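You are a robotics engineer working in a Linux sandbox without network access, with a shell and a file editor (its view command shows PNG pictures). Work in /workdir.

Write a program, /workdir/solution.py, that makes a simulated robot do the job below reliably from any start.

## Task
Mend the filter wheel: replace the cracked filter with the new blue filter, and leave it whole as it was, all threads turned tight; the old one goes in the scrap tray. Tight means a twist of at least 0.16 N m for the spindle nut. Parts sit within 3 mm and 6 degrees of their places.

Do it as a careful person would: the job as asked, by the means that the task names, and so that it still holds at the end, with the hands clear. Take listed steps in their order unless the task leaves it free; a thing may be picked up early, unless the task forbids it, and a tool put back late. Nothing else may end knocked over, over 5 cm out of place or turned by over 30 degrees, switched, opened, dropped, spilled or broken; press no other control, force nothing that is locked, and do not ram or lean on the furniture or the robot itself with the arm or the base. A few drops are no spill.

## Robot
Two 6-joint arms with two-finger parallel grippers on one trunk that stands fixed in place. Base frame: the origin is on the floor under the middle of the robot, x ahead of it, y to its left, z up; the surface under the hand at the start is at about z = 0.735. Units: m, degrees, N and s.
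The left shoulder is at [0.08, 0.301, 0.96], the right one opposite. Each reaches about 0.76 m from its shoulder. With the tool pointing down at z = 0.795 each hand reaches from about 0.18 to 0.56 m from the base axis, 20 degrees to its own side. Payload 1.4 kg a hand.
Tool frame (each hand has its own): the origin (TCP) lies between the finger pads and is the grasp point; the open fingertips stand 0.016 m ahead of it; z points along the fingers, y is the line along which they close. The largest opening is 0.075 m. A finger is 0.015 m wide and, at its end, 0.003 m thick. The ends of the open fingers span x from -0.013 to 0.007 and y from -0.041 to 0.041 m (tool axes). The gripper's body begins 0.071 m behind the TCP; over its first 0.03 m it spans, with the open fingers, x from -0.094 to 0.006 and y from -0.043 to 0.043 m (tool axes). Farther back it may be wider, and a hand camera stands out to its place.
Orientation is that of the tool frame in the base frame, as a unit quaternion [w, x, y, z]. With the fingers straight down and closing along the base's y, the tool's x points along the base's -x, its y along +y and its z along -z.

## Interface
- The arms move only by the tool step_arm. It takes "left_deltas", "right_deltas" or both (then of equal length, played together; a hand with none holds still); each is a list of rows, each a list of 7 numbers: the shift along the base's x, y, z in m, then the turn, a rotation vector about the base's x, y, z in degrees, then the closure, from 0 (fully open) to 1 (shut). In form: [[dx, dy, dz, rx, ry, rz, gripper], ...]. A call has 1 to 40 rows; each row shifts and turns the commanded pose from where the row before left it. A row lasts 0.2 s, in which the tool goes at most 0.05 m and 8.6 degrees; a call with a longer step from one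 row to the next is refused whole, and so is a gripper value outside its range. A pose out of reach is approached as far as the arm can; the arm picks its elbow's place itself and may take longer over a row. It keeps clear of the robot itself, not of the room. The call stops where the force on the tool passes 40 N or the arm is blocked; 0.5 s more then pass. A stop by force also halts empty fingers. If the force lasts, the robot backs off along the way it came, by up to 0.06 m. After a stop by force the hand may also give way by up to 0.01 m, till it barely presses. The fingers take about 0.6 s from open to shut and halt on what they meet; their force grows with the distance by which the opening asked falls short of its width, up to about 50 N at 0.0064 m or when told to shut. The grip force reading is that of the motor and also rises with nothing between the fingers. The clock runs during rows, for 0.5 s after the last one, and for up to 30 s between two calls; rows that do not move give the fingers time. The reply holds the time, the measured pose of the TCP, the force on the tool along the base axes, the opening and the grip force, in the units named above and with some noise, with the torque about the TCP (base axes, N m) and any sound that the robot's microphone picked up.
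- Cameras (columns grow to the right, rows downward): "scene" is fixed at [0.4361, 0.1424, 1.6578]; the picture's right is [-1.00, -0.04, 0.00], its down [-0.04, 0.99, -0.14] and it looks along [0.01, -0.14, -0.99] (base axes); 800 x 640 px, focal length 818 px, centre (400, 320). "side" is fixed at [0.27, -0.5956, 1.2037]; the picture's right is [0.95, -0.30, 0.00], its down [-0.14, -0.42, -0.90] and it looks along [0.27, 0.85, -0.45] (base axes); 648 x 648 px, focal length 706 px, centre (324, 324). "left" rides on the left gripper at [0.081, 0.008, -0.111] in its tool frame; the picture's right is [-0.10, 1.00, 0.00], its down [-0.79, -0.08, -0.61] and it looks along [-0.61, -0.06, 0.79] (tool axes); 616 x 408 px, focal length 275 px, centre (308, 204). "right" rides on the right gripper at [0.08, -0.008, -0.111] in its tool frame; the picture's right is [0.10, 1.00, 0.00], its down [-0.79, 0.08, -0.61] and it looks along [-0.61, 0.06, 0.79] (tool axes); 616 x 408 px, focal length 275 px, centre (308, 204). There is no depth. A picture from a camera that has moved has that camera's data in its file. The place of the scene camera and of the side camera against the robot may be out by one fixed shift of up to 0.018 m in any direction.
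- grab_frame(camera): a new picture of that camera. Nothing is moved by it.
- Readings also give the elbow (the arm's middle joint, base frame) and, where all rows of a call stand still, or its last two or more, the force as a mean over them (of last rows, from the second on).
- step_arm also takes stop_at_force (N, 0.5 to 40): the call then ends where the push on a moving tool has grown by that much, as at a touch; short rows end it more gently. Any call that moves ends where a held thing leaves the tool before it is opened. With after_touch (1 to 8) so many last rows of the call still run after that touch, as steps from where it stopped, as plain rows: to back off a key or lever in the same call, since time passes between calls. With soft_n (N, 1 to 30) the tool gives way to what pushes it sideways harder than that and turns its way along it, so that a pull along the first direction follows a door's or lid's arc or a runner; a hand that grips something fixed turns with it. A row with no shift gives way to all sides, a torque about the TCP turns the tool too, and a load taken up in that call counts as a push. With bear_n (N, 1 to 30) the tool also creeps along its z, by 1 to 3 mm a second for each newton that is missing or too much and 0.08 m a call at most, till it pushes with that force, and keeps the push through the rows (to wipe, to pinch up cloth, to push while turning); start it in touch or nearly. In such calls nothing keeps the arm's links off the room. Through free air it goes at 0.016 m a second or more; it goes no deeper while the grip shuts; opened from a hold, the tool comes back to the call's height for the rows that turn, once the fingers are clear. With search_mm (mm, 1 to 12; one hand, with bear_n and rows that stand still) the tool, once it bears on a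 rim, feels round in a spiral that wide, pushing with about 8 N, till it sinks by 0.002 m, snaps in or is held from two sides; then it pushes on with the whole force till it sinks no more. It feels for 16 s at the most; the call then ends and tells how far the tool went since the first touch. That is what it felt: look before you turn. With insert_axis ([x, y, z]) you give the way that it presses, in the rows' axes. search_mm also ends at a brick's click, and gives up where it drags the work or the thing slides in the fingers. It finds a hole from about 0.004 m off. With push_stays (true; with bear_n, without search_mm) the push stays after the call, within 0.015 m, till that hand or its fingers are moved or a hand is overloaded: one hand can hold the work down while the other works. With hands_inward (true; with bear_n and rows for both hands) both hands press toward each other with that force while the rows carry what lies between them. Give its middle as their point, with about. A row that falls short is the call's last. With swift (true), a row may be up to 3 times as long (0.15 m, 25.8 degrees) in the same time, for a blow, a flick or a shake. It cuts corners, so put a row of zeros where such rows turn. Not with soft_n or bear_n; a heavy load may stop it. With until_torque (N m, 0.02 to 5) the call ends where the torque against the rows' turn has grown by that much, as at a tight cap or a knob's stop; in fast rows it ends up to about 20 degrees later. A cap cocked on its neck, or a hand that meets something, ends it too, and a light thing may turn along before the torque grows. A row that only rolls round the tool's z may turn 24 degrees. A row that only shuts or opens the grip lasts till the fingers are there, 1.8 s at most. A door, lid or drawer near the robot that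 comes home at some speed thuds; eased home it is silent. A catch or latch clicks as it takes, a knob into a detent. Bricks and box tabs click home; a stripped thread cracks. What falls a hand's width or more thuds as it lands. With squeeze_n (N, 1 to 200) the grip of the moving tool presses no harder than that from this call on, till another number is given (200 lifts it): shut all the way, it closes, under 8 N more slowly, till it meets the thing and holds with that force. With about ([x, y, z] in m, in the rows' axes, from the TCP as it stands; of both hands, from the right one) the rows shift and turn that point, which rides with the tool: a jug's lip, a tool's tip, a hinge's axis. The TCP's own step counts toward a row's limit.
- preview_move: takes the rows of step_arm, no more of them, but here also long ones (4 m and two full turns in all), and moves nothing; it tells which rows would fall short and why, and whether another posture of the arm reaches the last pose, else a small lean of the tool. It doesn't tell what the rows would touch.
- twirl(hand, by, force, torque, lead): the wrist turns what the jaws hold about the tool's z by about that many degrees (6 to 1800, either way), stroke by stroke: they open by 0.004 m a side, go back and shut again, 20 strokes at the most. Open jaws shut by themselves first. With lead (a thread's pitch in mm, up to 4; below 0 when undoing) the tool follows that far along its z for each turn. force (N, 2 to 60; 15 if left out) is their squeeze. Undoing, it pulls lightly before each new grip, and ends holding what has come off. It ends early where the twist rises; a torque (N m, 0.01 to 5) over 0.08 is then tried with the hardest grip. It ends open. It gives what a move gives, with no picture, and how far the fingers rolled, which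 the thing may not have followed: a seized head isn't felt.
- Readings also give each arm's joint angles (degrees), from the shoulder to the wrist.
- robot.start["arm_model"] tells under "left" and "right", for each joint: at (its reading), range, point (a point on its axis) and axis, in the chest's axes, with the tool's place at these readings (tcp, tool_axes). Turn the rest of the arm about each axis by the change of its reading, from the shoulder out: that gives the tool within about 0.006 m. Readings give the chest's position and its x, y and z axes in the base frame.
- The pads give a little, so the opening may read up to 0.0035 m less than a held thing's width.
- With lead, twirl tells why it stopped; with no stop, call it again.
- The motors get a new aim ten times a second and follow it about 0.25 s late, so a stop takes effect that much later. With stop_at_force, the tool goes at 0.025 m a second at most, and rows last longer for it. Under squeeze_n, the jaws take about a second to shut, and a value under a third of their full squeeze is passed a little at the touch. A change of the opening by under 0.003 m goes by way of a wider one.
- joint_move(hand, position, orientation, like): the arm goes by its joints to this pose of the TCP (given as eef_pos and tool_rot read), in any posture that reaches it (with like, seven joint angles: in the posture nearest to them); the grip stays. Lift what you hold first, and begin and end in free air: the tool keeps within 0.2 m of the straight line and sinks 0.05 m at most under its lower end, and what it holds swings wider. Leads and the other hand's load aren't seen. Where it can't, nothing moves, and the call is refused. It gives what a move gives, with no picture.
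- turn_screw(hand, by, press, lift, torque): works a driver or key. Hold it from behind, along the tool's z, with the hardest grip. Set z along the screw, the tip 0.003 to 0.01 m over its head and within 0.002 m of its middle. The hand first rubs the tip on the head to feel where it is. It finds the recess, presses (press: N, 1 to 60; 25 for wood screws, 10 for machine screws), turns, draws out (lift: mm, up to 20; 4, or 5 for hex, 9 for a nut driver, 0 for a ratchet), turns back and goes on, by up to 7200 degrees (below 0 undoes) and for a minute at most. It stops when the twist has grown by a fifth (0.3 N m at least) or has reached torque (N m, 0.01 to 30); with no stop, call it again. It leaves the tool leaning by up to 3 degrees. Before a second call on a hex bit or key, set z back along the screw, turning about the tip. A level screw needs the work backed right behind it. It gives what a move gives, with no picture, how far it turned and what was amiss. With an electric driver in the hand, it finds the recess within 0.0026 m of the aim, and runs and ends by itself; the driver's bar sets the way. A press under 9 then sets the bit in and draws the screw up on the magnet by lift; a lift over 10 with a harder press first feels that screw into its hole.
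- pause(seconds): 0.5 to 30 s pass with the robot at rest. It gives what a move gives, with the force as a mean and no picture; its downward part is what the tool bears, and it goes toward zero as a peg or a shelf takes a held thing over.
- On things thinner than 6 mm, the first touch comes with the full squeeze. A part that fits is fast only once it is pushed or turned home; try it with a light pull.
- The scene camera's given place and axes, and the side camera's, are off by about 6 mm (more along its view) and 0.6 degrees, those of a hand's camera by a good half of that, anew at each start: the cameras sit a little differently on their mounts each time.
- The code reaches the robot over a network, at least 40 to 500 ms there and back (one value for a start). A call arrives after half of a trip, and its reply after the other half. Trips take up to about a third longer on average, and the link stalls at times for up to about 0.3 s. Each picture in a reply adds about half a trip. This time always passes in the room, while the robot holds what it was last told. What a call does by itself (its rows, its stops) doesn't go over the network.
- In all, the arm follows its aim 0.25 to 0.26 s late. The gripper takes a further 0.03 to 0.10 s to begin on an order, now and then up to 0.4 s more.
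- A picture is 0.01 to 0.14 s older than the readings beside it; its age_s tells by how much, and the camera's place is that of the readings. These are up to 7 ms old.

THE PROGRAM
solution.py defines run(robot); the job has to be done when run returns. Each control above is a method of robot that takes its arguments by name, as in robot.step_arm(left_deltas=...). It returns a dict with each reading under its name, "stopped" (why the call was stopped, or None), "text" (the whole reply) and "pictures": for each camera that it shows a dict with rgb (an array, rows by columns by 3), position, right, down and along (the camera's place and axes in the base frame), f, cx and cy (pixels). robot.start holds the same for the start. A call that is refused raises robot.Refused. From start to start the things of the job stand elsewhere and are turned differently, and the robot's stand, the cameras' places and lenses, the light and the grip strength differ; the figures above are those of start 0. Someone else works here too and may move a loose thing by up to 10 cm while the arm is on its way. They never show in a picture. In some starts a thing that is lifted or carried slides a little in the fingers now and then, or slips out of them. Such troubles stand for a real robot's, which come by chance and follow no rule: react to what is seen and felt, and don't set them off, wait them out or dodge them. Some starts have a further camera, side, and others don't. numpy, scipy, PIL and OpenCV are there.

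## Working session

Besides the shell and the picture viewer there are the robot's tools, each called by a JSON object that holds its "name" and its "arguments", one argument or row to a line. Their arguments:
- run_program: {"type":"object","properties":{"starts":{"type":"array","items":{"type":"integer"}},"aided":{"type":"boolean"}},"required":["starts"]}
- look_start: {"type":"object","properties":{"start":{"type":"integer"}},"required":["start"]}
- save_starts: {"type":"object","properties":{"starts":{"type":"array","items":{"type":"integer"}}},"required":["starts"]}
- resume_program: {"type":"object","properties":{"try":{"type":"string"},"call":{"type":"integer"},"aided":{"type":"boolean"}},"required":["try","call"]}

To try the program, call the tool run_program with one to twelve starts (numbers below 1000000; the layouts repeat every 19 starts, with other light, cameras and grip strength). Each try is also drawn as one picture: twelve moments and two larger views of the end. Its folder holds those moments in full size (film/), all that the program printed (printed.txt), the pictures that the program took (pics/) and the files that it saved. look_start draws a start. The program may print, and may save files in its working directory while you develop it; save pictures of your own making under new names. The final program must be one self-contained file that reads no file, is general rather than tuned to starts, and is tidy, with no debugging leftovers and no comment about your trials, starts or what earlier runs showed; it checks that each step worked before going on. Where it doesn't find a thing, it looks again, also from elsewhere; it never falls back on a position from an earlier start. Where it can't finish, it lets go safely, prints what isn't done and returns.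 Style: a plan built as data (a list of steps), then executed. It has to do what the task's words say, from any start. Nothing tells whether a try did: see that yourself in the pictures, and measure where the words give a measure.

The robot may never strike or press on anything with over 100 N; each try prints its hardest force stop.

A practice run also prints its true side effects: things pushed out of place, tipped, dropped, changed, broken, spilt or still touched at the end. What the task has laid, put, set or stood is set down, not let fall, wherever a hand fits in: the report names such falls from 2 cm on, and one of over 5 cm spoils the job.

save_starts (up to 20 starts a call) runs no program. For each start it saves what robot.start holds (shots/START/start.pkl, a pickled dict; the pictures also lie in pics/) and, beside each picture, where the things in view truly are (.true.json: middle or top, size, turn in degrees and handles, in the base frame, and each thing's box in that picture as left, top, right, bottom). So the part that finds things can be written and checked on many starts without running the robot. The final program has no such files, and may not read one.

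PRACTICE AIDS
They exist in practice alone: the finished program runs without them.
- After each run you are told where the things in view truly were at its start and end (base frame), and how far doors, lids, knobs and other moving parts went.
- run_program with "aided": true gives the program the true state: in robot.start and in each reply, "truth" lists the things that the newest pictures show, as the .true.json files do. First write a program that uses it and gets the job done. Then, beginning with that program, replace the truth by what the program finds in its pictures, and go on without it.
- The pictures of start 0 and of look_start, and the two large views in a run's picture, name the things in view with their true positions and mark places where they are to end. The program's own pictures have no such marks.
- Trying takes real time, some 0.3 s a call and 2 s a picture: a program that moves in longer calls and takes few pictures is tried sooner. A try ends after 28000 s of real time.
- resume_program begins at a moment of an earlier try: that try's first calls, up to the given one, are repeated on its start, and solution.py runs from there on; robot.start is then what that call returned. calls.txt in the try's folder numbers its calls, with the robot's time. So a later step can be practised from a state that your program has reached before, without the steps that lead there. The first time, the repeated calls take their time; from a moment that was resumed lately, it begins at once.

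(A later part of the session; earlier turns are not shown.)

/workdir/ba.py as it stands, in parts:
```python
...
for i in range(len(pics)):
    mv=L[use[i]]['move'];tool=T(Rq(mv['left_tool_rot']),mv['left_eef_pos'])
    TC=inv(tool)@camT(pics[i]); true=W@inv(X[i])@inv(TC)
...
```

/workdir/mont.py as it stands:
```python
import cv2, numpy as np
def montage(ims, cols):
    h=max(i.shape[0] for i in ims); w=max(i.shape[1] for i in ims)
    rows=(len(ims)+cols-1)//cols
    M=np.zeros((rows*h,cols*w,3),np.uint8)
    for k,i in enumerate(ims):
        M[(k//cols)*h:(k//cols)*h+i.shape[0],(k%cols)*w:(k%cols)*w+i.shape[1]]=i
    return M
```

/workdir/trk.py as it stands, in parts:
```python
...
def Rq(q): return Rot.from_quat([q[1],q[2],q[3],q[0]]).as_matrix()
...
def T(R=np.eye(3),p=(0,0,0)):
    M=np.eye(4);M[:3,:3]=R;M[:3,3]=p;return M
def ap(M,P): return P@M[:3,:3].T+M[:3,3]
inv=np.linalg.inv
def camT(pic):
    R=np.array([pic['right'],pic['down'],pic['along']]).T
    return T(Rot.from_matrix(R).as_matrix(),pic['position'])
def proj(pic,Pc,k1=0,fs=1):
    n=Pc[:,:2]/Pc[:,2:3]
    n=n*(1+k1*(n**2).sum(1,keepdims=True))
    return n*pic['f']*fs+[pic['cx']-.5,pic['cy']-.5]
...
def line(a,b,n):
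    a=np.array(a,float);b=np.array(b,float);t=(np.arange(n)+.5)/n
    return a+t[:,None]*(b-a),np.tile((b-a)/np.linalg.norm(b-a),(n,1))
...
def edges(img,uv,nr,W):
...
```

{"name": "run_program", "arguments": {
  "starts": [0,1,2,3,4,5]
}}

```text
start 0: the program ran to its end; ended at 31 s after 36 calls; force stops 0; side effects: none; picture: runs/003_start0/film.png
truly, at the start (base frame, m): filter module middle [0.49, 0.202, 0.786], turned -94.0 degrees; blue filter middle [0.583, 0.045, 0.744], turned -150.0 degrees; baffle ring middle [0.445, 0.205, 0.786], turned -94.0 degrees; teal filter middle [0.465, 0.165, 0.776], turned -94.0 degrees; baffle ring middle [0.465, 0.165, 0.786], turned -94.0 degrees; green filter middle [0.51, 0.162, 0.776], turned -94.0 degrees; baffle ring middle [0.51, 0.162, 0.786], turned -94.0 degrees; yellow filter middle [0.535, 0.199, 0.776], turned -94.0 degrees; baffle ring middle [0.535, 0.199, 0.786], turned -94.0 degrees; red filter middle [0.515, 0.239, 0.776], turned -94.0 degrees; baffle ring middle [0.515, 0.239, 0.786], turned -94.0 degrees; purple filter middle [0.47, 0.242, 0.776], turned -94.0 degrees; baffle ring middle [0.47, 0.242, 0.786], turned -94.0 degrees; wheel cover middle [0.49, 0.202, 0.801], turned -94.0 degrees; belt pulley middle [0.49, 0.202, 0.818], turned -94.0 degrees; spindle nut middle [0.49, 0.202, 0.834], turned -94.0 degrees
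truly, at the end (base frame, m): filter module middle [0.49, 0.202, 0.786], turned -94.0 degrees; blue filter middle [0.583, 0.045, 0.744], turned -150.0 degrees; baffle ring middle [0.445, 0.205, 0.786], turned -94.0 degrees; teal filter middle [0.465, 0.165, 0.776], turned -94.0 degrees; baffle ring middle [0.465, 0.165, 0.786], turned -94.0 degrees; green filter middle [0.51, 0.162, 0.776], turned -94.0 degrees; baffle ring middle [0.51, 0.162, 0.786], turned -94.0 degrees; yellow filter middle [0.535, 0.199, 0.776], turned -94.0 degrees; baffle ring middle [0.535, 0.199, 0.786], turned -94.0 degrees; red filter middle [0.515, 0.239, 0.776], turned -94.0 degrees; baffle ring middle [0.515, 0.239, 0.786], turned -94.0 degrees; purple filter middle [0.47, 0.242, 0.776], turned -94.0 degrees; baffle ring middle [0.47, 0.242, 0.786], turned -94.0 degrees; wheel cover middle [0.49, 0.202, 0.801], turned -94.0 degrees; belt pulley middle [0.49, 0.202, 0.818], turned -94.0 degrees; spindle nut middle [0.49, 0.202, 0.834], turned -94.0 degrees
0 0.0748 0.075
0.3 0.0532 0.0529
0.6 0.0299 0.0299
0.9 0.0081 0.0077
[1, 0, 0] [ 0.6 -0.1 -0.2] [-1.9, 0.3, -0.1] 11.8
[1, 0, 0] [ 1.2  0.1 -0.3] [-2.5, -0.9, -0.3] 12.7
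[1, 0, 0] [ 2.3  0.  -0.4] [-2.7, 0.6, 0.0] 13.6
[1, 0, 0] [3.6 0.  0.5] [-2.4, -0.4, -1.3] 14.4
[-1, 0, 0] [ 2.7 -0.8 -0.3] [1.0, 0.3, 0.2] 15.3
[-1, 0, 0] [ 2.4 -0.5  0.1] [2.0, 0.5, -0.6] 16.2
[-1, 0, 0] [ 0.5 -1.2  0.1] [2.5, 0.1, 0.1] 17.1
[-1, 0, 0] [ 0.1 -1.4 -0.1] [2.6, -1.0, 0.5] 17.9
[0, 1, 0] [-0.7 -0.8 -0.2] [2.1, -0.8, -0.6] 18.8
[0, 1, 0] [-0.6  0.4 -0.1] [-0.5, -0.8, -0.2] 19.7
[0, 1, 0] [-1.   2.2 -0.2] [-2.0, -1.7, -0.1] 20.5
[0, -1, 0] [ 0.1  1.3 -0.6] [-0.2, 0.2, 1.4] 21.4
[0, -1, 0] [ 0.6  0.5 -0.8] [-3.3, 0.2, 1.1] 22.3
[0, -1, 0] [ 0.5 -0.3 -0.6] [0.8, 2.0, -0.5] 23.2
[0, 0, 1] [ 0.4 -0.6  0.4] [-1.3, 0.1, -0.8] 24.1
[0, 0, 1] [ 0.6 -0.7  1. ] [0.7, 0.0, -2.0] 24.9
[0, 0, 1] [ 0.4 -0.8  1.7] [-1.4, 0.3, -1.4] 25.8
[0, 0, -1] [ 0.5 -0.8  1.7] [0.6, 0.0, -0.8] 26.7
[0, 0, -1] [ 0.3 -0.8  1. ] [0.1, -0.2, -0.4] 27.5
[0, 0, -1] [ 0.1 -0.8  0.5] [0.1, 0.4, 1.1] 28.4
[0, 0, -1] [-0.1 -0.7 -0.2] [-0.4, 0.8, 1.2] 29.3
[0, 0, 0] [-0.1 -0.7 -0.3] [0.0, 0.6, 1.6] 30.1
[0, 0, 0] [ 0.3 -0.8 -0.8] [-4.0, -1.0, -0.5] 31.1

start 1: the program ran to its end; ended at 28 s after 36 calls; force stops 0; side effects: none; picture: runs/003_start1/film.png
truly, at the start (base frame, m): filter module middle [0.514, 0.092, 0.786], turned -55.0 degrees; blue filter middle [0.579, -0.062, 0.744], turned -6.0 degrees; baffle ring middle [0.477, 0.066, 0.786], turned -55.0 degrees; teal filter middle [0.518, 0.047, 0.776], turned -55.0 degrees; baffle ring middle [0.518, 0.047, 0.786], turned -55.0 degrees; green filter middle [0.555, 0.072, 0.776], turned -55.0 degrees; baffle ring middle [0.555, 0.072, 0.786], turned -55.0 degrees; yellow filter middle [0.551, 0.117, 0.776], turned -55.0 degrees; baffle ring middle [0.551, 0.117, 0.786], turned -55.0 degrees; red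 filter middle [0.51, 0.136, 0.776], turned -55.0 degrees; baffle ring middle [0.51, 0.136, 0.786], turned -55.0 degrees; purple filter middle [0.473, 0.111, 0.776], turned -55.0 degrees; baffle ring middle [0.473, 0.111, 0.786], turned -55.0 degrees; wheel cover middle [0.514, 0.092, 0.801], turned -55.0 degrees; belt pulley middle [0.514, 0.092, 0.818], turned -55.0 degrees; spindle nut middle [0.514, 0.092, 0.834], turned -55.0 degrees
truly, at the end (base frame, m): filter module middle [0.514, 0.092, 0.786], turned -55.0 degrees; blue filter middle [0.579, -0.062, 0.744], turned -6.0 degrees; baffle ring middle [0.477, 0.066, 0.786], turned -55.0 degrees; teal filter middle [0.518, 0.047, 0.776], turned -55.0 degrees; baffle ring middle [0.518, 0.047, 0.786], turned -55.0 degrees; green filter middle [0.555, 0.072, 0.776], turned -55.0 degrees; baffle ring middle [0.555, 0.072, 0.786], turned -55.0 degrees; yellow filter middle [0.551, 0.117, 0.776], turned -55.0 degrees; baffle ring middle [0.551, 0.117, 0.786], turned -55.0 degrees; red filter middle [0.51, 0.136, 0.776], turned -55.0 degrees; baffle ring middle [0.51, 0.136, 0.786], turned -55.0 degrees; purple filter middle [0.473, 0.111, 0.776], turned -55.0 degrees; baffle ring middle [0.473, 0.111, 0.786], turned -55.0 degrees; wheel cover middle [0.514, 0.092, 0.801], turned -55.0 degrees; belt pulley middle [0.514, 0.092, 0.818], turned -55.0 degrees; spindle nut middle [0.514, 0.092, 0.834], turned -55.0 degrees
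0 0.0752 0.0752
0.3 0.0531 0.0529
0.6 0.0299 0.0301
0.9 0.0082 0.0079
[1, 0, 0] [-0.1  1.4  0.1] [-1.0, -0.9, -0.4] 10.8
[1, 0, 0] [-0.1  1.4  0.2] [-1.5, -1.3, 0.1] 11.6
[1, 0, 0] [1.3 0.9 1.2] [-1.8, 0.1, 0.6] 12.4
[1, 0, 0] [1.5 0.8 1.2] [-3.9, 0.3, -0.1] 13.2
[-1, 0, 0] [1.2 1.1 1.1] [1.7, -0.5, 0.4] 14.0
[-1, 0, 0] [0.3 1.6 1.1] [3.0, -0.7, 0.0] 14.7
[-1, 0, 0] [0.2 1.6 1.1] [1.6, -1.0, -0.8] 15.5
[-1, 0, 0] [-1.7  1.   1.7] [2.1, -0.8, 0.1] 16.5
[0, 1, 0] [-3.1  3.2  2.1] [1.0, -1.2, -2.3] 17.2
[0, 1, 0] [-3.1  3.1  1.9] [1.6, 0.3, 0.0] 18.0
[0, 1, 0] [-2.9  4.3  1.9] [0.7, -0.9, -0.1] 18.8
[0, -1, 0] [-3.   4.2  1.8] [1.1, -0.4, 0.5] 19.6
[0, -1, 0] [-4.   3.3  1.1] [-0.2, 0.3, -1.7] 20.4
[0, -1, 0] [-3.7  1.9  0.8] [-1.0, 0.7, 0.2] 21.2
[0, 0, 1] [-3.7  1.9  0.9] [-0.3, 0.2, -0.8] 22.0
[0, 0, 1] [-3.9  1.9  1.8] [1.3, -0.6, -0.6] 22.7
[0, 0, 1] [-3.1  2.5  3.4] [-3.3, -0.4, -0.5] 23.6
[0, 0, -1] [-4.3  2.2  2.3] [-0.5, 1.0, 1.0] 24.4
[0, 0, -1] [-3.2  1.4  2.3] [-1.9, 0.9, 0.8] 25.2
[0, 0, -1] [-3.2  1.5  1.8] [0.0, 1.1, 1.5] 26.0
[0, 0, -1] [-3.3  1.5  1.8] [-1.0, 1.3, 0.5] 26.8
[0, 0, 0] [-3.3  1.5  1.8] [0.5, 0.6, 1.1] 27.5
[0, 0, 0] [-3.4  1.5  1.8] [-0.1, 0.6, 0.9] 28.3

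start 2: the program ran to its end; ended at 33 s after 36 calls; force stops 0; side effects: none; picture: runs/003_start2/film.png
truly, at the start (base frame, m): filter module middle [0.512, 0.176, 0.786], turned -125.0 degrees; blue filter middle [0.564, -0.073, 0.744], turned 121.0 degrees; baffle ring middle [0.476, 0.202, 0.786], turned -125.0 degrees; teal filter middle [0.472, 0.157, 0.776], turned -125.0 degrees; baffle ring middle [0.472, 0.157, 0.786], turned -125.0 degrees; green filter middle [0.509, 0.132, 0.776], turned -125.0 degrees; baffle ring middle [0.509, 0.132, 0.786], turned -125.0 degrees; yellow filter middle [0.549, 0.151, 0.776], turned -125.0 degrees; baffle ring middle [0.549, 0.151, 0.786], turned -125.0 degrees; red filter middle [0.553, 0.195, 0.776], turned -125.0 degrees; baffle ring middle [0.553, 0.195, 0.786], turned -125.0 degrees; purple filter middle [0.516, 0.221, 0.776], turned -125.0 degrees; baffle ring middle [0.516, 0.221, 0.786], turned -125.0 degrees; wheel cover middle [0.512, 0.176, 0.801], turned -125.0 degrees; belt pulley middle [0.512, 0.176, 0.818], turned -125.0 degrees; spindle nut middle [0.512, 0.176, 0.834], turned -125.0 degrees
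truly, at the end (base frame, m): filter module middle [0.512, 0.176, 0.786], turned -125.0 degrees; blue filter middle [0.564, -0.073, 0.744], turned 121.0 degrees; baffle ring middle [0.476, 0.202, 0.786], turned -125.0 degrees; teal filter middle [0.472, 0.157, 0.776], turned -125.0 degrees; baffle ring middle [0.472, 0.157, 0.786], turned -125.0 degrees; green filter middle [0.509, 0.132, 0.776], turned -125.0 degrees; baffle ring middle [0.509, 0.132, 0.786], turned -125.0 degrees; yellow filter middle [0.549, 0.151, 0.776], turned -125.0 degrees; baffle ring middle [0.549, 0.151, 0.786], turned -125.0 degrees; red filter middle [0.553, 0.195, 0.776], turned -125.0 degrees; baffle ring middle [0.553, 0.195, 0.786], turned -125.0 degrees; purple filter middle [0.516, 0.221, 0.776], turned -125.0 degrees; baffle ring middle [0.516, 0.221, 0.786], turned -125.0 degrees; wheel cover middle [0.512, 0.176, 0.801], turned -125.0 degrees; belt pulley middle [0.512, 0.176, 0.818], turned -125.0 degrees; spindle nut middle [0.512, 0.176, 0.834], turned -125.0 degrees
0 0.0751 0.0747
0.3 0.0529 0.0528
0.6 0.0301 0.0299
0.9 0.0081 0.0079
[1, 0, 0] [0.7 0.  0. ] [-1.4, -0.3, 0.3] 12.7
[1, 0, 0] [1.  0.1 0.2] [-1.0, -0.1, 0.9] 13.6
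[1, 0, 0] [ 2.2  0.2 -0.1] [-2.3, 1.2, 0.0] 14.5
[1, 0, 0] [3.5 0.5 0.1] [-2.1, 0.6, 0.3] 15.4
[-1, 0, 0] [2.6 0.4 0. ] [1.4, -0.3, -0.3] 16.3
[-1, 0, 0] [ 1.4 -0.2 -0.9] [1.7, 1.1, -0.4] 17.2
[-1, 0, 0] [-0.5  0.  -1.2] [1.8, 0.3, -0.6] 18.2
[-1, 0, 0] [-1.   0.  -1.2] [1.3, 1.1, -1.2] 19.1
[0, 1, 0] [-0.9  1.  -0.4] [1.1, -0.6, -0.3] 20.0
[0, 1, 0] [-1.1  1.5 -0.3] [0.9, -0.3, -0.4] 20.9
[0, 1, 0] [-0.4  3.  -0.5] [2.1, -0.8, -0.7] 21.8
[0, -1, 0] [-0.8  1.8 -0.6] [1.5, -0.3, -0.2] 22.7
[0, -1, 0] [-0.9  0.9 -0.6] [1.9, -0.1, -0.7] 23.6
[0, -1, 0] [-0.8 -0.1 -0.6] [2.0, 0.8, 0.2] 24.6
[0, 0, 1] [-1.1  0.   0. ] [0.9, -0.2, -0.9] 25.5
[0, 0, 1] [-1.3 -0.2  0.8] [0.0, -0.4, -1.5] 26.4
[0, 0, 1] [-0.4 -0.3  2.4] [0.3, 0.2, -0.4] 27.3
[0, 0, -1] [-1.1  0.   1.7] [2.3, 0.2, 0.4] 28.2
[0, 0, -1] [-1.5 -0.8  1. ] [2.0, 1.2, 0.3] 29.1
[0, 0, -1] [-1.6 -0.6  0.4] [-0.5, 0.1, 1.0] 30.0
[0, 0, -1] [-1.  -0.3 -1. ] [-0.3, 0.3, 0.4] 30.9
[0, 0, 0] [-1.1 -0.4 -0.9] [-0.8, 0.1, 0.5] 31.9
[0, 0, 0] [-1.1 -0.4 -0.9] [0.5, 1.2, 0.0] 32.8

start 3: the program ran to its end; ended at 33 s after 36 calls; force stops 0; side effects: none; picture: runs/003_start3/film.png
truly, at the start (base frame, m): filter module middle [0.531, 0.198, 0.786], turned -142.0 degrees; blue filter middle [0.496, -0.033, 0.744], turned -43.0 degrees; baffle ring middle [0.503, 0.233, 0.786], turned -142.0 degrees; teal filter middle [0.486, 0.191, 0.776], turned -142.0 degrees; baffle ring middle [0.486, 0.191, 0.786], turned -142.0 degrees; green filter middle [0.514, 0.156, 0.776], turned -142.0 degrees; baffle ring middle [0.514, 0.156, 0.786], turned -142.0 degrees; yellow filter middle [0.559, 0.162, 0.776], turned -142.0 degrees; baffle ring middle [0.559, 0.162, 0.786], turned -142.0 degrees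; red filter middle [0.575, 0.204, 0.776], turned -142.0 degrees; baffle ring middle [0.575, 0.204, 0.786], turned -142.0 degrees; purple filter middle [0.548, 0.239, 0.776], turned -142.0 degrees; baffle ring middle [0.548, 0.239, 0.786], turned -142.0 degrees; wheel cover middle [0.531, 0.198, 0.801], turned -142.0 degrees; belt pulley middle [0.531, 0.198, 0.818], turned -142.0 degrees; spindle nut middle [0.531, 0.198, 0.834], turned -142.0 degrees
truly, at the end (base frame, m): filter module middle [0.531, 0.198, 0.786], turned -142.0 degrees; blue filter middle [0.496, -0.033, 0.744], turned -43.0 degrees; baffle ring middle [0.503, 0.233, 0.786], turned -142.0 degrees; teal filter middle [0.486, 0.191, 0.776], turned -142.0 degrees; baffle ring middle [0.486, 0.191, 0.786], turned -142.0 degrees; green filter middle [0.514, 0.156, 0.776], turned -142.0 degrees; baffle ring middle [0.514, 0.156, 0.786], turned -142.0 degrees; yellow filter middle [0.559, 0.162, 0.776], turned -142.0 degrees; baffle ring middle [0.559, 0.162, 0.786], turned -142.0 degrees; red filter middle [0.575, 0.204, 0.776], turned -142.0 degrees; baffle ring middle [0.575, 0.204, 0.786], turned -142.0 degrees; purple filter middle [0.548, 0.239, 0.776], turned -142.0 degrees; baffle ring middle [0.548, 0.239, 0.786], turned -142.0 degrees; wheel cover middle [0.531, 0.198, 0.801], turned -142.0 degrees; belt pulley middle [0.531, 0.198, 0.818], turned -142.0 degrees; spindle nut middle [0.531, 0.198, 0.834], turned -142.0 degrees
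0 0.0753 0.0749
0.3 0.0529 0.0533
0.6 0.0301 0.0301
0.9 0.0079 0.008
[1, 0, 0] [ 0.4 -0.5  0. ] [-1.6, -0.5, -0.5] 12.8
[1, 0, 0] [ 1.6 -0.2 -0.1] [-1.2, 0.4, 0.2] 13.8
[1, 0, 0] [2.6 0.  0.8] [-0.3, 0.2, 0.3] 14.8
[1, 0, 0] [ 3.8 -0.5  0.6] [-1.6, 0.4, -0.7] 15.7
[-1, 0, 0] [2.7 0.2 1.2] [3.3, 0.2, -0.2] 16.6
[-1, 0, 0] [0.7 0.6 1. ] [2.2, -0.7, -0.9] 17.5
[-1, 0, 0] [-0.6  0.5  1. ] [2.0, 0.5, 0.9] 18.5
[-1, 0, 0] [-1.7  0.4  1. ] [2.0, -0.7, -0.3] 19.4
[0, 1, 0] [-2.3  0.9  1.2] [1.3, -0.6, -0.7] 20.4
[0, 1, 0] [-1.8  1.3  1.7] [0.4, -0.6, -0.8] 21.3
[0, 1, 0] [-1.5  3.   1.2] [-0.7, -0.1, 0.0] 22.2
[0, -1, 0] [-1.5  2.8  1.3] [-2.1, -0.3, -0.4] 23.1
[0, -1, 0] [-1.2  1.5  1.3] [-1.1, 0.4, 0.6] 24.1
[0, -1, 0] [-1.5  1.   1.2] [1.4, 0.9, -0.2] 25.0
[0, 0, 1] [-1.7  0.7  2. ] [0.7, 1.7, -0.9] 25.9
[0, 0, 1] [-0.7  0.2  2.7] [-1.5, 0.2, -0.7] 26.8
[0, 0, 1] [-1.4  0.4  3.4] [0.6, 0.2, -0.7] 27.8
[0, 0, -1] [-2.1 -0.1  2.8] [0.4, 0.3, 1.0] 28.7
[0, 0, -1] [-1.8  0.2  1.5] [0.7, 0.2, 1.0] 29.6
[0, 0, -1] [-1.8  0.3  1. ] [0.5, -0.1, 0.7] 30.5
[0, 0, -1] [-1.9  0.3  0.4] [-0.7, 0.7, 0.7] 31.5
[0, 0, 0] [-1.9  0.3  0.4] [-0.7, 0.2, 1.0] 32.4
[0, 0, 0] [-1.9  0.3  0.4] [-0.5, 0.3, 0.9] 33.3

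start 4: the program ran to its end; ended at 34 s after 36 calls; force stops 0; side effects: none; picture: runs/003_start4/film.png
truly, at the start (base frame, m): filter module middle [0.539, 0.208, 0.786], turned -97.0 degrees; blue filter middle [0.534, 0.041, 0.744], turned 63.0 degrees; baffle ring middle [0.494, 0.214, 0.786], turned -97.0 degrees; teal filter middle [0.511, 0.172, 0.776], turned -97.0 degrees; baffle ring middle [0.511, 0.172, 0.786], turned -97.0 degrees; green filter middle [0.556, 0.166, 0.776], turned -97.0 degrees; baffle ring middle [0.556, 0.166, 0.786], turned -97.0 degrees; yellow filter middle [0.583, 0.202, 0.776], turned -97.0 degrees; baffle ring middle [0.583, 0.202, 0.786], turned -97.0 degrees; red filter middle [0.566, 0.244, 0.776], turned -97.0 degrees; baffle ring middle [0.566, 0.244, 0.786], turned -97.0 degrees; purple filter middle [0.521, 0.249, 0.776], turned -97.0 degrees; baffle ring middle [0.521, 0.249, 0.786], turned -97.0 degrees; wheel cover middle [0.539, 0.208, 0.801], turned -97.0 degrees; belt pulley middle [0.539, 0.208, 0.818], turned -97.0 degrees; spindle nut middle [0.539, 0.208, 0.834], turned -97.0 degrees
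truly, at the end (base frame, m): filter module middle [0.539, 0.208, 0.786], turned -97.0 degrees; blue filter middle [0.534, 0.041, 0.744], turned 63.0 degrees; baffle ring middle [0.494, 0.214, 0.786], turned -97.0 degrees; teal filter middle [0.511, 0.172, 0.776], turned -97.0 degrees; baffle ring middle [0.511, 0.172, 0.786], turned -97.0 degrees; green filter middle [0.556, 0.166, 0.776], turned -97.0 degrees; baffle ring middle [0.556, 0.166, 0.786], turned -97.0 degrees; yellow filter middle [0.583, 0.202, 0.776], turned -97.0 degrees; baffle ring middle [0.583, 0.202, 0.786], turned -97.0 degrees; red filter middle [0.566, 0.244, 0.776], turned -97.0 degrees; baffle ring middle [0.566, 0.244, 0.786], turned -97.0 degrees; purple filter middle [0.521, 0.249, 0.776], turned -97.0 degrees; baffle ring middle [0.521, 0.249, 0.786], turned -97.0 degrees; wheel cover middle [0.539, 0.208, 0.801], turned -97.0 degrees; belt pulley middle [0.539, 0.208, 0.818], turned -97.0 degrees; spindle nut middle [0.539, 0.208, 0.834], turned -97.0 degrees
0 0.075 0.075
0.3 0.0527 0.053
0.6 0.0299 0.03
0.9 0.008 0.0084
[1, 0, 0] [ 0.  -0.7 -0.3] [-0.9, -0.4, -0.1] 13.2
[1, 0, 0] [ 1.1 -0.9 -0.2] [-1.5, 0.4, 0.3] 14.2
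[1, 0, 0] [ 2.2 -1.1 -0.3] [-2.4, -0.5, -0.7] 15.1
[1, 0, 0] [ 3.3  0.  -0.1] [-2.9, -1.3, 0.4] 16.0
[-1, 0, 0] [ 2.9  0.5 -0.6] [-0.2, -1.2, 0.4] 17.0
[-1, 0, 0] [ 1.5  0.5 -0.9] [1.4, 0.1, -0.2] 17.9
[-1, 0, 0] [ 0.6 -0.2 -1. ] [1.9, 0.7, 0.3] 18.9
[-1, 0, 0] [ 0.6 -0.2 -1. ] [2.0, 0.7, -0.4] 19.8
[0, 1, 0] [-0.3  0.2 -1.2] [1.9, -0.9, -0.7] 20.7
[0, 1, 0] [-0.4  2.  -0.5] [-1.0, -1.2, -1.5] 21.7
[0, 1, 0] [-0.6  3.2 -0.8] [0.8, -0.9, 0.0] 22.6
[0, -1, 0] [-0.6  3.2 -0.8] [1.2, -0.3, 0.4] 23.6
[0, -1, 0] [-0.2  1.6 -0.6] [0.4, 0.8, 0.2] 24.5
[0, -1, 0] [-0.1  0.5 -1.1] [-0.7, 1.1, -0.8] 25.4
[0, 0, 1] [ 0.   0.6 -1.1] [0.3, 0.6, -1.5] 26.4
[0, 0, 1] [ 0.   0.4 -0.2] [1.3, 1.2, -0.4] 27.3
[0, 0, 1] [ 0.  -0.2  0.6] [0.4, 0.2, -0.8] 28.3
[0, 0, -1] [0.1 0.1 0.4] [-0.1, 0.7, 0.2] 29.2
[0, 0, -1] [-0.2 -0.1 -0.4] [-0.5, 0.3, 0.3] 30.1
[0, 0, -1] [-1.   0.9 -1.4] [0.4, -1.0, 1.0] 31.1
[0, 0, -1] [-0.8 -0.1 -2.9] [-0.9, 1.1, 1.3] 32.0
[0, 0, 0] [-0.9 -0.1 -2.9] [-0.3, 0.0, 0.9] 33.0
[0, 0, 0] [-0.9 -0.1 -2.9] [0.0, -0.3, 1.2] 33.9

start 5: the program ran to its end; ended at 30 s after 36 calls; force stops 0; side effects: none; picture: runs/003_start5/film.png
truly, at the start (base frame, m): filter module middle [0.541, 0.162, 0.786], turned -86.0 degrees; blue filter middle [0.76, 0.084, 0.744], turned 83.0 degrees; baffle ring middle [0.496, 0.159, 0.786], turned -86.0 degrees; teal filter middle [0.521, 0.121, 0.776], turned -86.0 degrees; baffle ring middle [0.521, 0.121, 0.786], turned -86.0 degrees; green filter middle [0.566, 0.124, 0.776], turned -86.0 degrees; baffle ring middle [0.566, 0.124, 0.786], turned -86.0 degrees; yellow filter middle [0.586, 0.165, 0.776], turned -86.0 degrees; baffle ring middle [0.586, 0.165, 0.786], turned -86.0 degrees; red filter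 middle [0.561, 0.202, 0.776], turned -86.0 degrees; baffle ring middle [0.561, 0.202, 0.786], turned -86.0 degrees; purple filter middle [0.516, 0.199, 0.776], turned -86.0 degrees; baffle ring middle [0.516, 0.199, 0.786], turned -86.0 degrees; wheel cover middle [0.541, 0.162, 0.801], turned -86.0 degrees; belt pulley middle [0.541, 0.162, 0.818], turned -86.0 degrees; spindle nut middle [0.541, 0.162, 0.834], turned -86.0 degrees
truly, at the end (base frame, m): filter module middle [0.541, 0.162, 0.786], turned -86.0 degrees; blue filter middle [0.76, 0.084, 0.744], turned 83.0 degrees; baffle ring middle [0.496, 0.159, 0.786], turned -86.0 degrees; teal filter middle [0.521, 0.121, 0.776], turned -86.0 degrees; baffle ring middle [0.521, 0.121, 0.786], turned -86.0 degrees; green filter middle [0.566, 0.124, 0.776], turned -86.0 degrees; baffle ring middle [0.566, 0.124, 0.786], turned -86.0 degrees; yellow filter middle [0.586, 0.165, 0.776], turned -86.0 degrees; baffle ring middle [0.586, 0.165, 0.786], turned -86.0 degrees; red filter middle [0.561, 0.202, 0.776], turned -86.0 degrees; baffle ring middle [0.561, 0.202, 0.786], turned -86.0 degrees; purple filter middle [0.516, 0.199, 0.776], turned -86.0 degrees; baffle ring middle [0.516, 0.199, 0.786], turned -86.0 degrees; wheel cover middle [0.541, 0.162, 0.801], turned -86.0 degrees; belt pulley middle [0.541, 0.162, 0.818], turned -86.0 degrees; spindle nut middle [0.541, 0.162, 0.834], turned -86.0 degrees
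0 0.0752 0.0749
0.3 0.0526 0.0532
0.6 0.0297 0.0299
0.9 0.008 0.0081
[1, 0, 0] [ 1.4 -0.3  0.2] [-2.4, 0.5, 0.5] 11.4
[1, 0, 0] [ 2.2 -0.4 -0.3] [-1.8, -0.4, -1.4] 12.2
[1, 0, 0] [ 3.2 -1.1 -0.3] [-1.2, 0.9, -1.1] 13.0
[1, 0, 0] [ 3.9 -0.5 -0.3] [-1.1, -0.1, -0.3] 13.9
[-1, 0, 0] [ 3.9 -0.5 -0.3] [-2.5, -0.9, 0.9] 14.7
[-1, 0, 0] [ 3.  -0.7 -0.3] [2.4, 0.2, -0.2] 15.5
[-1, 0, 0] [ 2.4 -1.2 -0.3] [1.4, 1.2, -0.9] 16.4
[-1, 0, 0] [ 0.9 -1.2 -0.7] [3.0, 0.0, -0.3] 17.2
[0, 1, 0] [ 0.7 -0.5 -0.5] [1.0, -0.1, -0.5] 18.1
[0, 1, 0] [ 0.6  0.7 -0.6] [2.0, -0.2, 0.7] 18.9
[0, 1, 0] [ 0.4  1.3 -0.4] [1.9, -0.2, -0.3] 19.7
[0, -1, 0] [ 0.4  1.1 -0.4] [0.9, 0.9, 0.3] 20.6
[0, -1, 0] [ 0.7  0.3 -0.5] [0.6, -0.4, 0.0] 21.4
[0, -1, 0] [ 0.1 -0.7 -0.6] [1.8, 0.8, 0.2] 22.2
[0, 0, 1] [ 0.3 -0.9  0. ] [0.9, 0.4, -0.6] 23.1
[0, 0, 1] [ 0.5 -1.1  0.9] [0.5, 1.3, -1.4] 23.9
[0, 0, 1] [ 0.8 -0.8  1.6] [-0.5, -0.2, -2.3] 24.7
[0, 0, -1] [ 0.8 -0.8  1.5] [1.0, 0.4, -0.4] 25.6
[0, 0, -1] [ 0.9 -1.1  0.6] [-0.6, 0.9, 0.8] 26.4
[0, 0, -1] [ 0.9 -0.9  0. ] [0.5, 0.0, 1.3] 27.2
[0, 0, -1] [ 0.8 -0.9 -0.4] [-1.1, 0.5, 1.4] 28.1
[0, 0, 0] [ 0.7 -0.9 -0.5] [-0.5, -0.4, 1.1] 28.9
[0, 0, 0] [ 0.7 -0.9 -0.5] [0.1, 0.6, 0.9] 29.8
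```

```bash
cd /workdir; cat > fing.py <<'E'
import pickle,sys
from trk import *
from mont import *
np.set_printoptions(precision=4,suppress=True,linewidth=200)
L=pickle.load(open('runs/003_start4/log.pkl','rb'))
ims=[]
for h,g,r,p in L:
    if h=='left' and g in(0,.6):
        i=p['rgb'][140:310,110:540,::-1]
        i=(255*(i/255.)**0.6).astype(np.uint8)
        i=cv2.resize(i,None,fx=4,fy=4,interpolation=cv2.INTER_CUBIC)
        for x in range(120,540,20): cv2.putText(i,str(x),((x-110)*4-10,12),0,.4,(0,0,255),1);cv2.line(i,((x-110)*4+2,14),((x-110)*4+2,22),(0,0,255))
        for y in range(150,310,20): cv2.putText(i,str(y),(0,(y-140)*4+5),0,.4,(0,0,255),1)
        ims.append(i)
cv2.imwrite('v/a.png',montage(ims,1))
E
python3 fing.py
```

```text
(no output)
```

View /workdir/v/a.png

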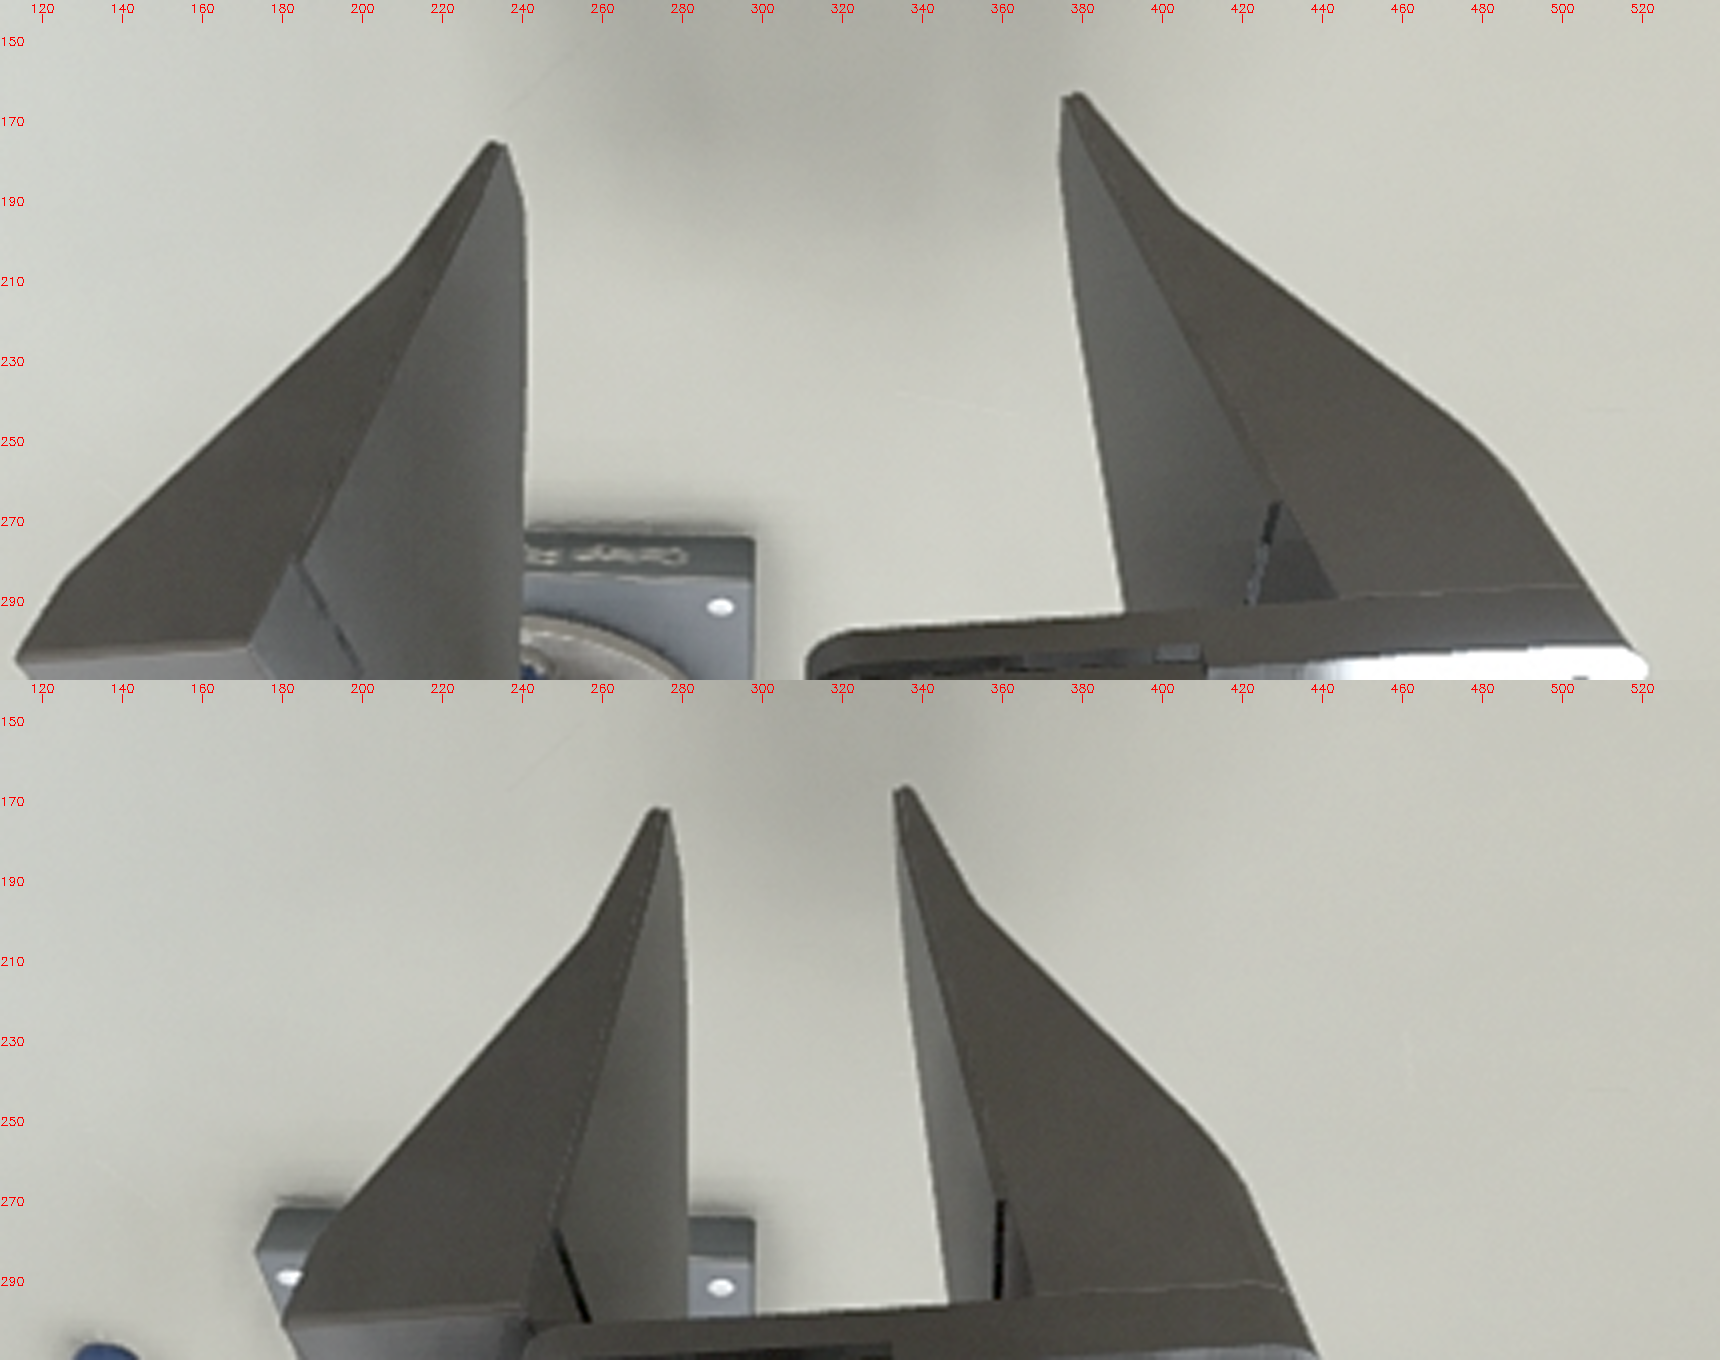

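```bash
cd /workdir; cat > fing.py <<'E'
import pickle,sys
from trk import *
from mont import *
from scipy.optimize import least_squares
from scipy.sparse import lil_matrix
np.set_printoptions(precision=4,suppress=True,linewidth=200)
views=[];cams=[]
noms={'left':[],'right':[]}
for s in range(19):
    st=pickle.load(open(f'shots/{s}/start.pkl','rb'))
    for h in noms: noms[h].append(inv(T(Rq(st[h+'_tool_rot']),st[h+'_eef_pos']))@camT(st['pictures'][h]))
NOM={h:T(Rot.from_matrix(np.array(v)[:,:3,:3]).mean().as_matrix(),np.array(v)[:,:3,3].mean(0)) for h,v in noms.items()}
for h in NOM: print(h,NOM[h][:3,3],Rot.from_matrix(NOM[h][:3,:3]).as_rotvec(degrees=True),np.array(noms[h])[:,:3,3].std(0))
for s in range(19):
    st=pickle.load(open(f'shots/{s}/start.pkl','rb'))
    for h in NOM:
        c=len(cams);cams.append((s,h))
        if s<6:
            for hh,g,r,p in pickle.load(open(f'runs/003_start{s}/log.pkl','rb')):
                if hh==h: views.append((c,{0:.075,.3:.05295,.6:.02995,.9:.00803}[g],p))
        else: views.append((c,.075,st['pictures'][h]))
px={-1:([(240,290),(240.5,192),(236,176),(231,175),(208,207),(126,285)],[(281.5,285),(280,188),(276.5,172.5),(271.5,171.5),(256,203),(192,278)]),
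 1:([(390.5,288),(374.5,180),(375,163.5),(380,163),(404,192),(478,248)],[(346.5,292),(333.5,184),(333,167),(338,166.5),(354,196),(412,254)])}
p0=views[0][2];V=[]
for sg in(-1,1):
    for a,b in zip(*px[sg]):
        f=lambda v:np.r_[proj(p0,ap(inv(NOM['left']),v[None]+[0,sg*.0375,0]))[0]-a,proj(p0,ap(inv(NOM['left']),v[None]+[0,sg*.015,0]))[0]-b]
        V.append(least_squares(f,np.zeros(3)).x)
V=np.array(V);V0=V.copy();print(V*1e3)
seg=[(0,1,14),(1,2,5),(2,3,2),(3,4,10),(4,5,14)]
A=[];SG=[];B=[]
for f,sg in enumerate((-1,1)):
    for a,b,n in seg:
        for t in (np.linspace(.12,.88,n) if n>2 else (.4,.6)):
            w=np.zeros(12);w[6*f+a]=1-t;w[6*f+b]=t;A.append(w);SG.append(sg)
            w=np.zeros(12);w[6*f+a]=-1;w[6*f+b]=1;B.append(w)
A=np.array(A);SG=np.array(SG);B=np.array(B)
C=np.zeros((len(cams),6))
def X(c,v): return inv(T(Rot.from_rotvec(v[:3]).as_matrix()@NOM[cams[c][1]][:3,:3],NOM[cams[c][1]][:3,3]+v[3:]))
def pts(V,w): return A@V+np.outer(SG,[0,w/2,0])
imgs=[cv2.GaussianBlur(p['rgb'].astype(np.float32),(0,0),.6) for c,w,p in views]
def meas(i,v,V,Wd):
    c,w,p=views[i];P=pts(V,w);x=X(c,v)
    uv=proj(p,ap(x,P));t=proj(p,ap(x,P+1e-3*B@V))-uv;t/=np.linalg.norm(t,axis=1,keepdims=True);nr=np.c_[t[:,1],-t[:,0]]*SG[:,None]
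    s,g=edges(imgs[i],uv,nr,Wd);q=uv+s[:,None]*nr
    G=imgs[i].mean(2);smp=lambda u:map_coordinates(G,u.T[::-1],order=1)
    return (g>15)&(smp(q+2*nr)>smp(q-2*nr)+12),q,nr,g
for c in range(len(cams)):
    i=[k for k,v in enumerate(views) if v[0]==c][0];best=(-1,)
    for d in np.mgrid[-6:7:2,-6:7:2,-6:7:3].reshape(3,-1).T*1e-3:
        v=np.r_[0,0,0,d];ok,q,nr,g=meas(i,v,V,3);sc=ok.sum()
        if sc>best[0]:best=(sc,v)
    C[c]=best[1]
sig=np.r_[[np.radians(.3)]*3,[.0025]*3]
for Wd in(5,4,3,2,2):
    M=[meas(i,C[v[0]],V,Wd) for i,v in enumerate(views)]
    def res(z):
        V=z[:36].reshape(12,3);C=z[36:].reshape(-1,6);o=[];Xs=[X(c,C[c]) for c in range(len(C))]
        for (c,w,p),(ok,q,nr,g) in zip(views,M):
            e=((proj(p,ap(Xs[c],pts(V,w)[ok]))-q[ok])*nr[ok]).sum(1)/.2
            o.append(np.sign(e)*np.sqrt(4*np.log1p((e/2)**2)))
        return np.concatenate(o+[(C/sig).ravel(),(V-V0).ravel()/.004])
    z=np.r_[V.ravel(),C.ravel()]
    for it in range(4):
        r0=res(z);J=np.zeros((len(r0),len(z)))
        for k in range(len(z)):
            zz=z.copy();zz[k]+=1e-6;J[:,k]=(res(zz)-r0)/1e-6
        z=z-np.linalg.lstsq(J,r0,rcond=None)[0]
    V=z[:36].reshape(12,3);C=z[36:].reshape(-1,6)
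print(np.median(abs(res(z)))*.2,[m[0].sum() for m in M]);print(V*1e3)
for c in range(12): print(cams[c],np.degrees(C[c,:3]),C[c,3:]*1e3)
print(np.degrees(C[:,:3]).std(0),C[:,3:].std(0)*1e3,C[0::2,3:].mean(0)*1e3,C[1::2,3:].mean(0)*1e3)
pickle.dump((NOM,V,C,cams),open('fing.pkl','wb'))
E
time python3 fing.py
```

```text
left [ 0.0805  0.008  -0.1107] [-28.4878 -31.3559  91.7337] [0.0006 0.0007 0.0001]
right [ 0.0805 -0.0078 -0.1106] [-30.5962 -27.7175  81.1078] [0.0003 0.0002 0.0002]
[[-41.527   -2.5935 -22.2658]
 [ -4.9413  -0.6116  15.8339]
 [  4.1049  -1.2876  18.0581]
 [  4.8803  -3.9258  18.2568]
 [  6.3746  -7.7359 -11.287 ]
 [ 10.1766 -21.4783 -55.0403]
 [-43.8767   1.217  -25.9994]
 [ -5.0546  -0.7875  16.4078]
 [  3.9595  -0.4871  19.0849]
 [  3.8288   2.2358  19.3874]
 [  4.4927   7.046   -9.1312]
 [  4.332   22.5129 -44.9676]]
0.08777377737277942 [np.int64(85), np.int64(87), np.int64(83), np.int64(81), np.int64(87), np.int64(83), np.int64(79), np.int64(82), np.int64(0), np.int64(0), np.int64(4), np.int64(1), np.int64(84), np.int64(82), np.int64(80), np.int64(81), np.int64(87), np.int64(89), np.int64(86), np.int64(83), np.int64(83), np.int64(84), np.int64(82), np.int64(87), np.int64(90), np.int64(88), np.int64(89), np.int64(83), np.int64(89), np.int64(83), np.int64(76), np.int64(69), np.int64(88), np.int64(89), np.int64(83), np.int64(82), np.int64(85), np.int64(84), np.int64(79), np.int64(86), np.int64(90), np.int64(89), np.int64(84), np.int64(82), np.int64(86), np.int64(86), np.int64(85), np.int64(84), np.int64(84), np.int64(71), np.int64(84), np.int64(46), np.int64(88), np.int64(87), np.int64(84), np.int64(85), np.int64(85), np.int64(3), np.int64(36), np.int64(86), np.int64(55), np.int64(24), np.int64(89), np.int64(41), np.int64(42), np.int64(15), np.int64(28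), np.int64(33), np.int64(46), np.int64(49), np.int64(87), np.int64(7), np.int64(55), np.int64(50)]
[[-36.8697   5.5958 -25.3515]
 [ -5.5218   7.5971   9.2693]
 [  7.6127   6.9769  13.8657]
 [  8.7159   4.5142  13.6102]
 [  8.8995  -0.373  -14.3509]
 [  9.1817 -16.8822 -54.223 ]
 [-39.8554   8.7522 -30.1287]
 [ -5.0447   6.9666   9.7727]
 [  7.7151   7.3515  13.5876]
 [  8.6301   9.9196  13.7082]
 [  9.0322  14.7511 -14.8584]
 [  2.092   29.345  -27.6259]]
(0, 'left') [-0.0483 -0.4657 -0.0266] [ 2.1698  4.5782 -6.5207]
(0, 'right') [-0.3751 -0.2423 -0.0815] [4.0618 6.4583 0.0999]
(1, 'left') [ 0.7379 -0.0004  0.6408] [ -2.2845 -26.0382   2.3003]
(1, 'right') [ 0.0318  0.0081 -0.2119] [ 3.1617  5.4789 -2.7333]
(2, 'left') [-0.0985 -0.0271  0.0185] [0.686  3.376  0.0619]
(2, 'right') [-0.0255 -0.2499 -0.0952] [ 5.5479  6.2245 -2.7814]
(3, 'left') [-0.5939 -0.297   0.1641] [ 0.619   2.5529 -1.7288]
(3, 'right') [ 0.6204 -0.0155 -0.1736] [-0.1503  7.317   3.1888]
(4, 'left') [-0.1957  0.248  -0.1641] [ 3.0975  7.3766 -5.0539]
(4, 'right') [0.3267 0.3881 0.2054] [ 2.0893  4.5006 -1.8388]
(5, 'left') [ 0.1666 -0.1715 -0.2564] [-1.0996  9.9144  4.2441]
(5, 'right') [-0.1709  0.0529  0.3037] [2.2494 7.3419 1.0322]
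[0.294  0.2475 0.2837] [3.7006 5.7    5.744 ] [ 1.947   4.0357 -0.0987] [0.689  5.9199 1.6283]
real	0m54.260s
user	0m56.634s
sys	0m0.480s
```

```bash
cd /workdir; python3 - <<'E'
s=open('fing.py').read()
a=s.index("for c in range(len(cams)):\n    i=[k");b=s.index("sig=np.r_")
s=s[:a]+'''for c in range(len(cams)):
    grid=np.mgrid[-10:10.1:1.25,-10:10.1:1.25,-10:10.1:1.25].reshape(3,-1).T*1e-3;sc=0
    for i in [k for k,v in enumerate(views) if v[0]==c]:
        _,w,p=views[i];P=pts(V,w);x=X(c,np.zeros(6))
        uv=proj(p,ap(x,P));t=proj(p,ap(x,P+1e-3*B@V))-uv;t/=np.linalg.norm(t,axis=1,keepdims=True);nr=np.c_[t[:,1],-t[:,0]]*SG[:,None]
        U=proj(p,ap(x,(P[None]-grid[:,None]).reshape(-1,3))).reshape(len(grid),-1,2)
        G=cv2.GaussianBlur(imgs[i].mean(2),(0,0),1.5);smp=lambda u:cv2.remap(G,u[...,0].astype(np.float32),u[...,1].astype(np.float32),1)
        sc=sc+np.clip(smp(U+2*nr)-smp(U-2*nr),-20,60).sum(1)
    C[c,3:]=grid[sc.argmax()]
'''+s[b:]
s=s.replace("[m[0].sum() for m in M]","[int(m[0].sum()) for m in M]")
open('fing.py','w').write(s)
E
time python3 fing.py | tail -28
```

```text
 [  4.4927   7.046   -9.1312]
 [  4.332   22.5129 -44.9676]]
0.08891263693159383 [67, 68, 69, 68, 68, 64, 63, 64, 68, 69, 69, 69, 65, 62, 59, 62, 68, 67, 69, 69, 64, 64, 61, 69, 70, 68, 70, 70, 70, 65, 60, 55, 67, 69, 70, 69, 67, 64, 57, 65, 69, 68, 68, 68, 70, 67, 63, 66, 42, 53, 65, 67, 70, 69, 64, 69, 62, 69, 18, 66, 65, 70, 69, 72, 70, 73, 43, 69, 66, 69, 67, 70, 70, 68]
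[[-41.6007   4.708  -26.7516]
 [ -6.6887   6.777   12.1434]
 [  6.1755   6.1704  16.3027]
 [  7.2372   3.7062  16.186 ]
 [  7.4545  -1.1238 -11.9079]
 [  7.7114 -16.4899 -49.1425]
 [-37.079    7.9224 -22.4132]
 [ -7.2177   6.1561  11.8486]
 [  6.0753   6.6099  16.4498]
 [  7.7072   8.8739  15.4293]
 [  7.1533  26.7252 -77.9632]
 [ 17.1906  12.2894 -57.1727]]
(0, 'left') [-0.0035 -0.3969 -0.0819] [ 0.6811  3.8323 -4.2573]
(0, 'right') [-0.321  -0.1369 -0.1189] [2.5048 5.7349 2.3459]
(1, 'left') [ 0.0477  0.2068 -0.1082] [-1.5223  8.0235  1.2667]
(1, 'right') [ 0.1937 -0.043  -0.1857] [ 1.7768  5.0445 -0.1221]
(2, 'left') [-0.0442 -0.0142 -0.0437] [-0.6871  2.6297  2.3976]
(2, 'right') [ 0.1849 -0.3815 -0.086 ] [ 4.3653  5.8847 -0.0483]
(3, 'left') [-0.5784 -0.1937  0.1182] [-0.9633  1.7527  0.5528]
(3, 'right') [ 0.9008 -0.2514 -0.0803] [-1.2483  7.2064  6.2114]
(4, 'left') [-0.1703  0.317  -0.2172] [ 1.5903  6.5869 -2.7605]
(4, 'right') [0.6094 0.1817 0.27  ] [1.0598 4.3745 0.9632]
(5, 'left') [ 0.1436 -0.074  -0.3161] [-2.6408  9.0244  6.4685]
(5, 'right') [-0.1197  0.1364  0.2596] [0.6974 6.6106 3.3675]
[0.297  0.2814 0.2206] [2.5052 1.7257 2.746 ] [0.6553 5.1786 1.2291] [1.3342 5.899  1.4068]
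real	0m21.921s
user	0m26.539s
sys	0m0.671s
```

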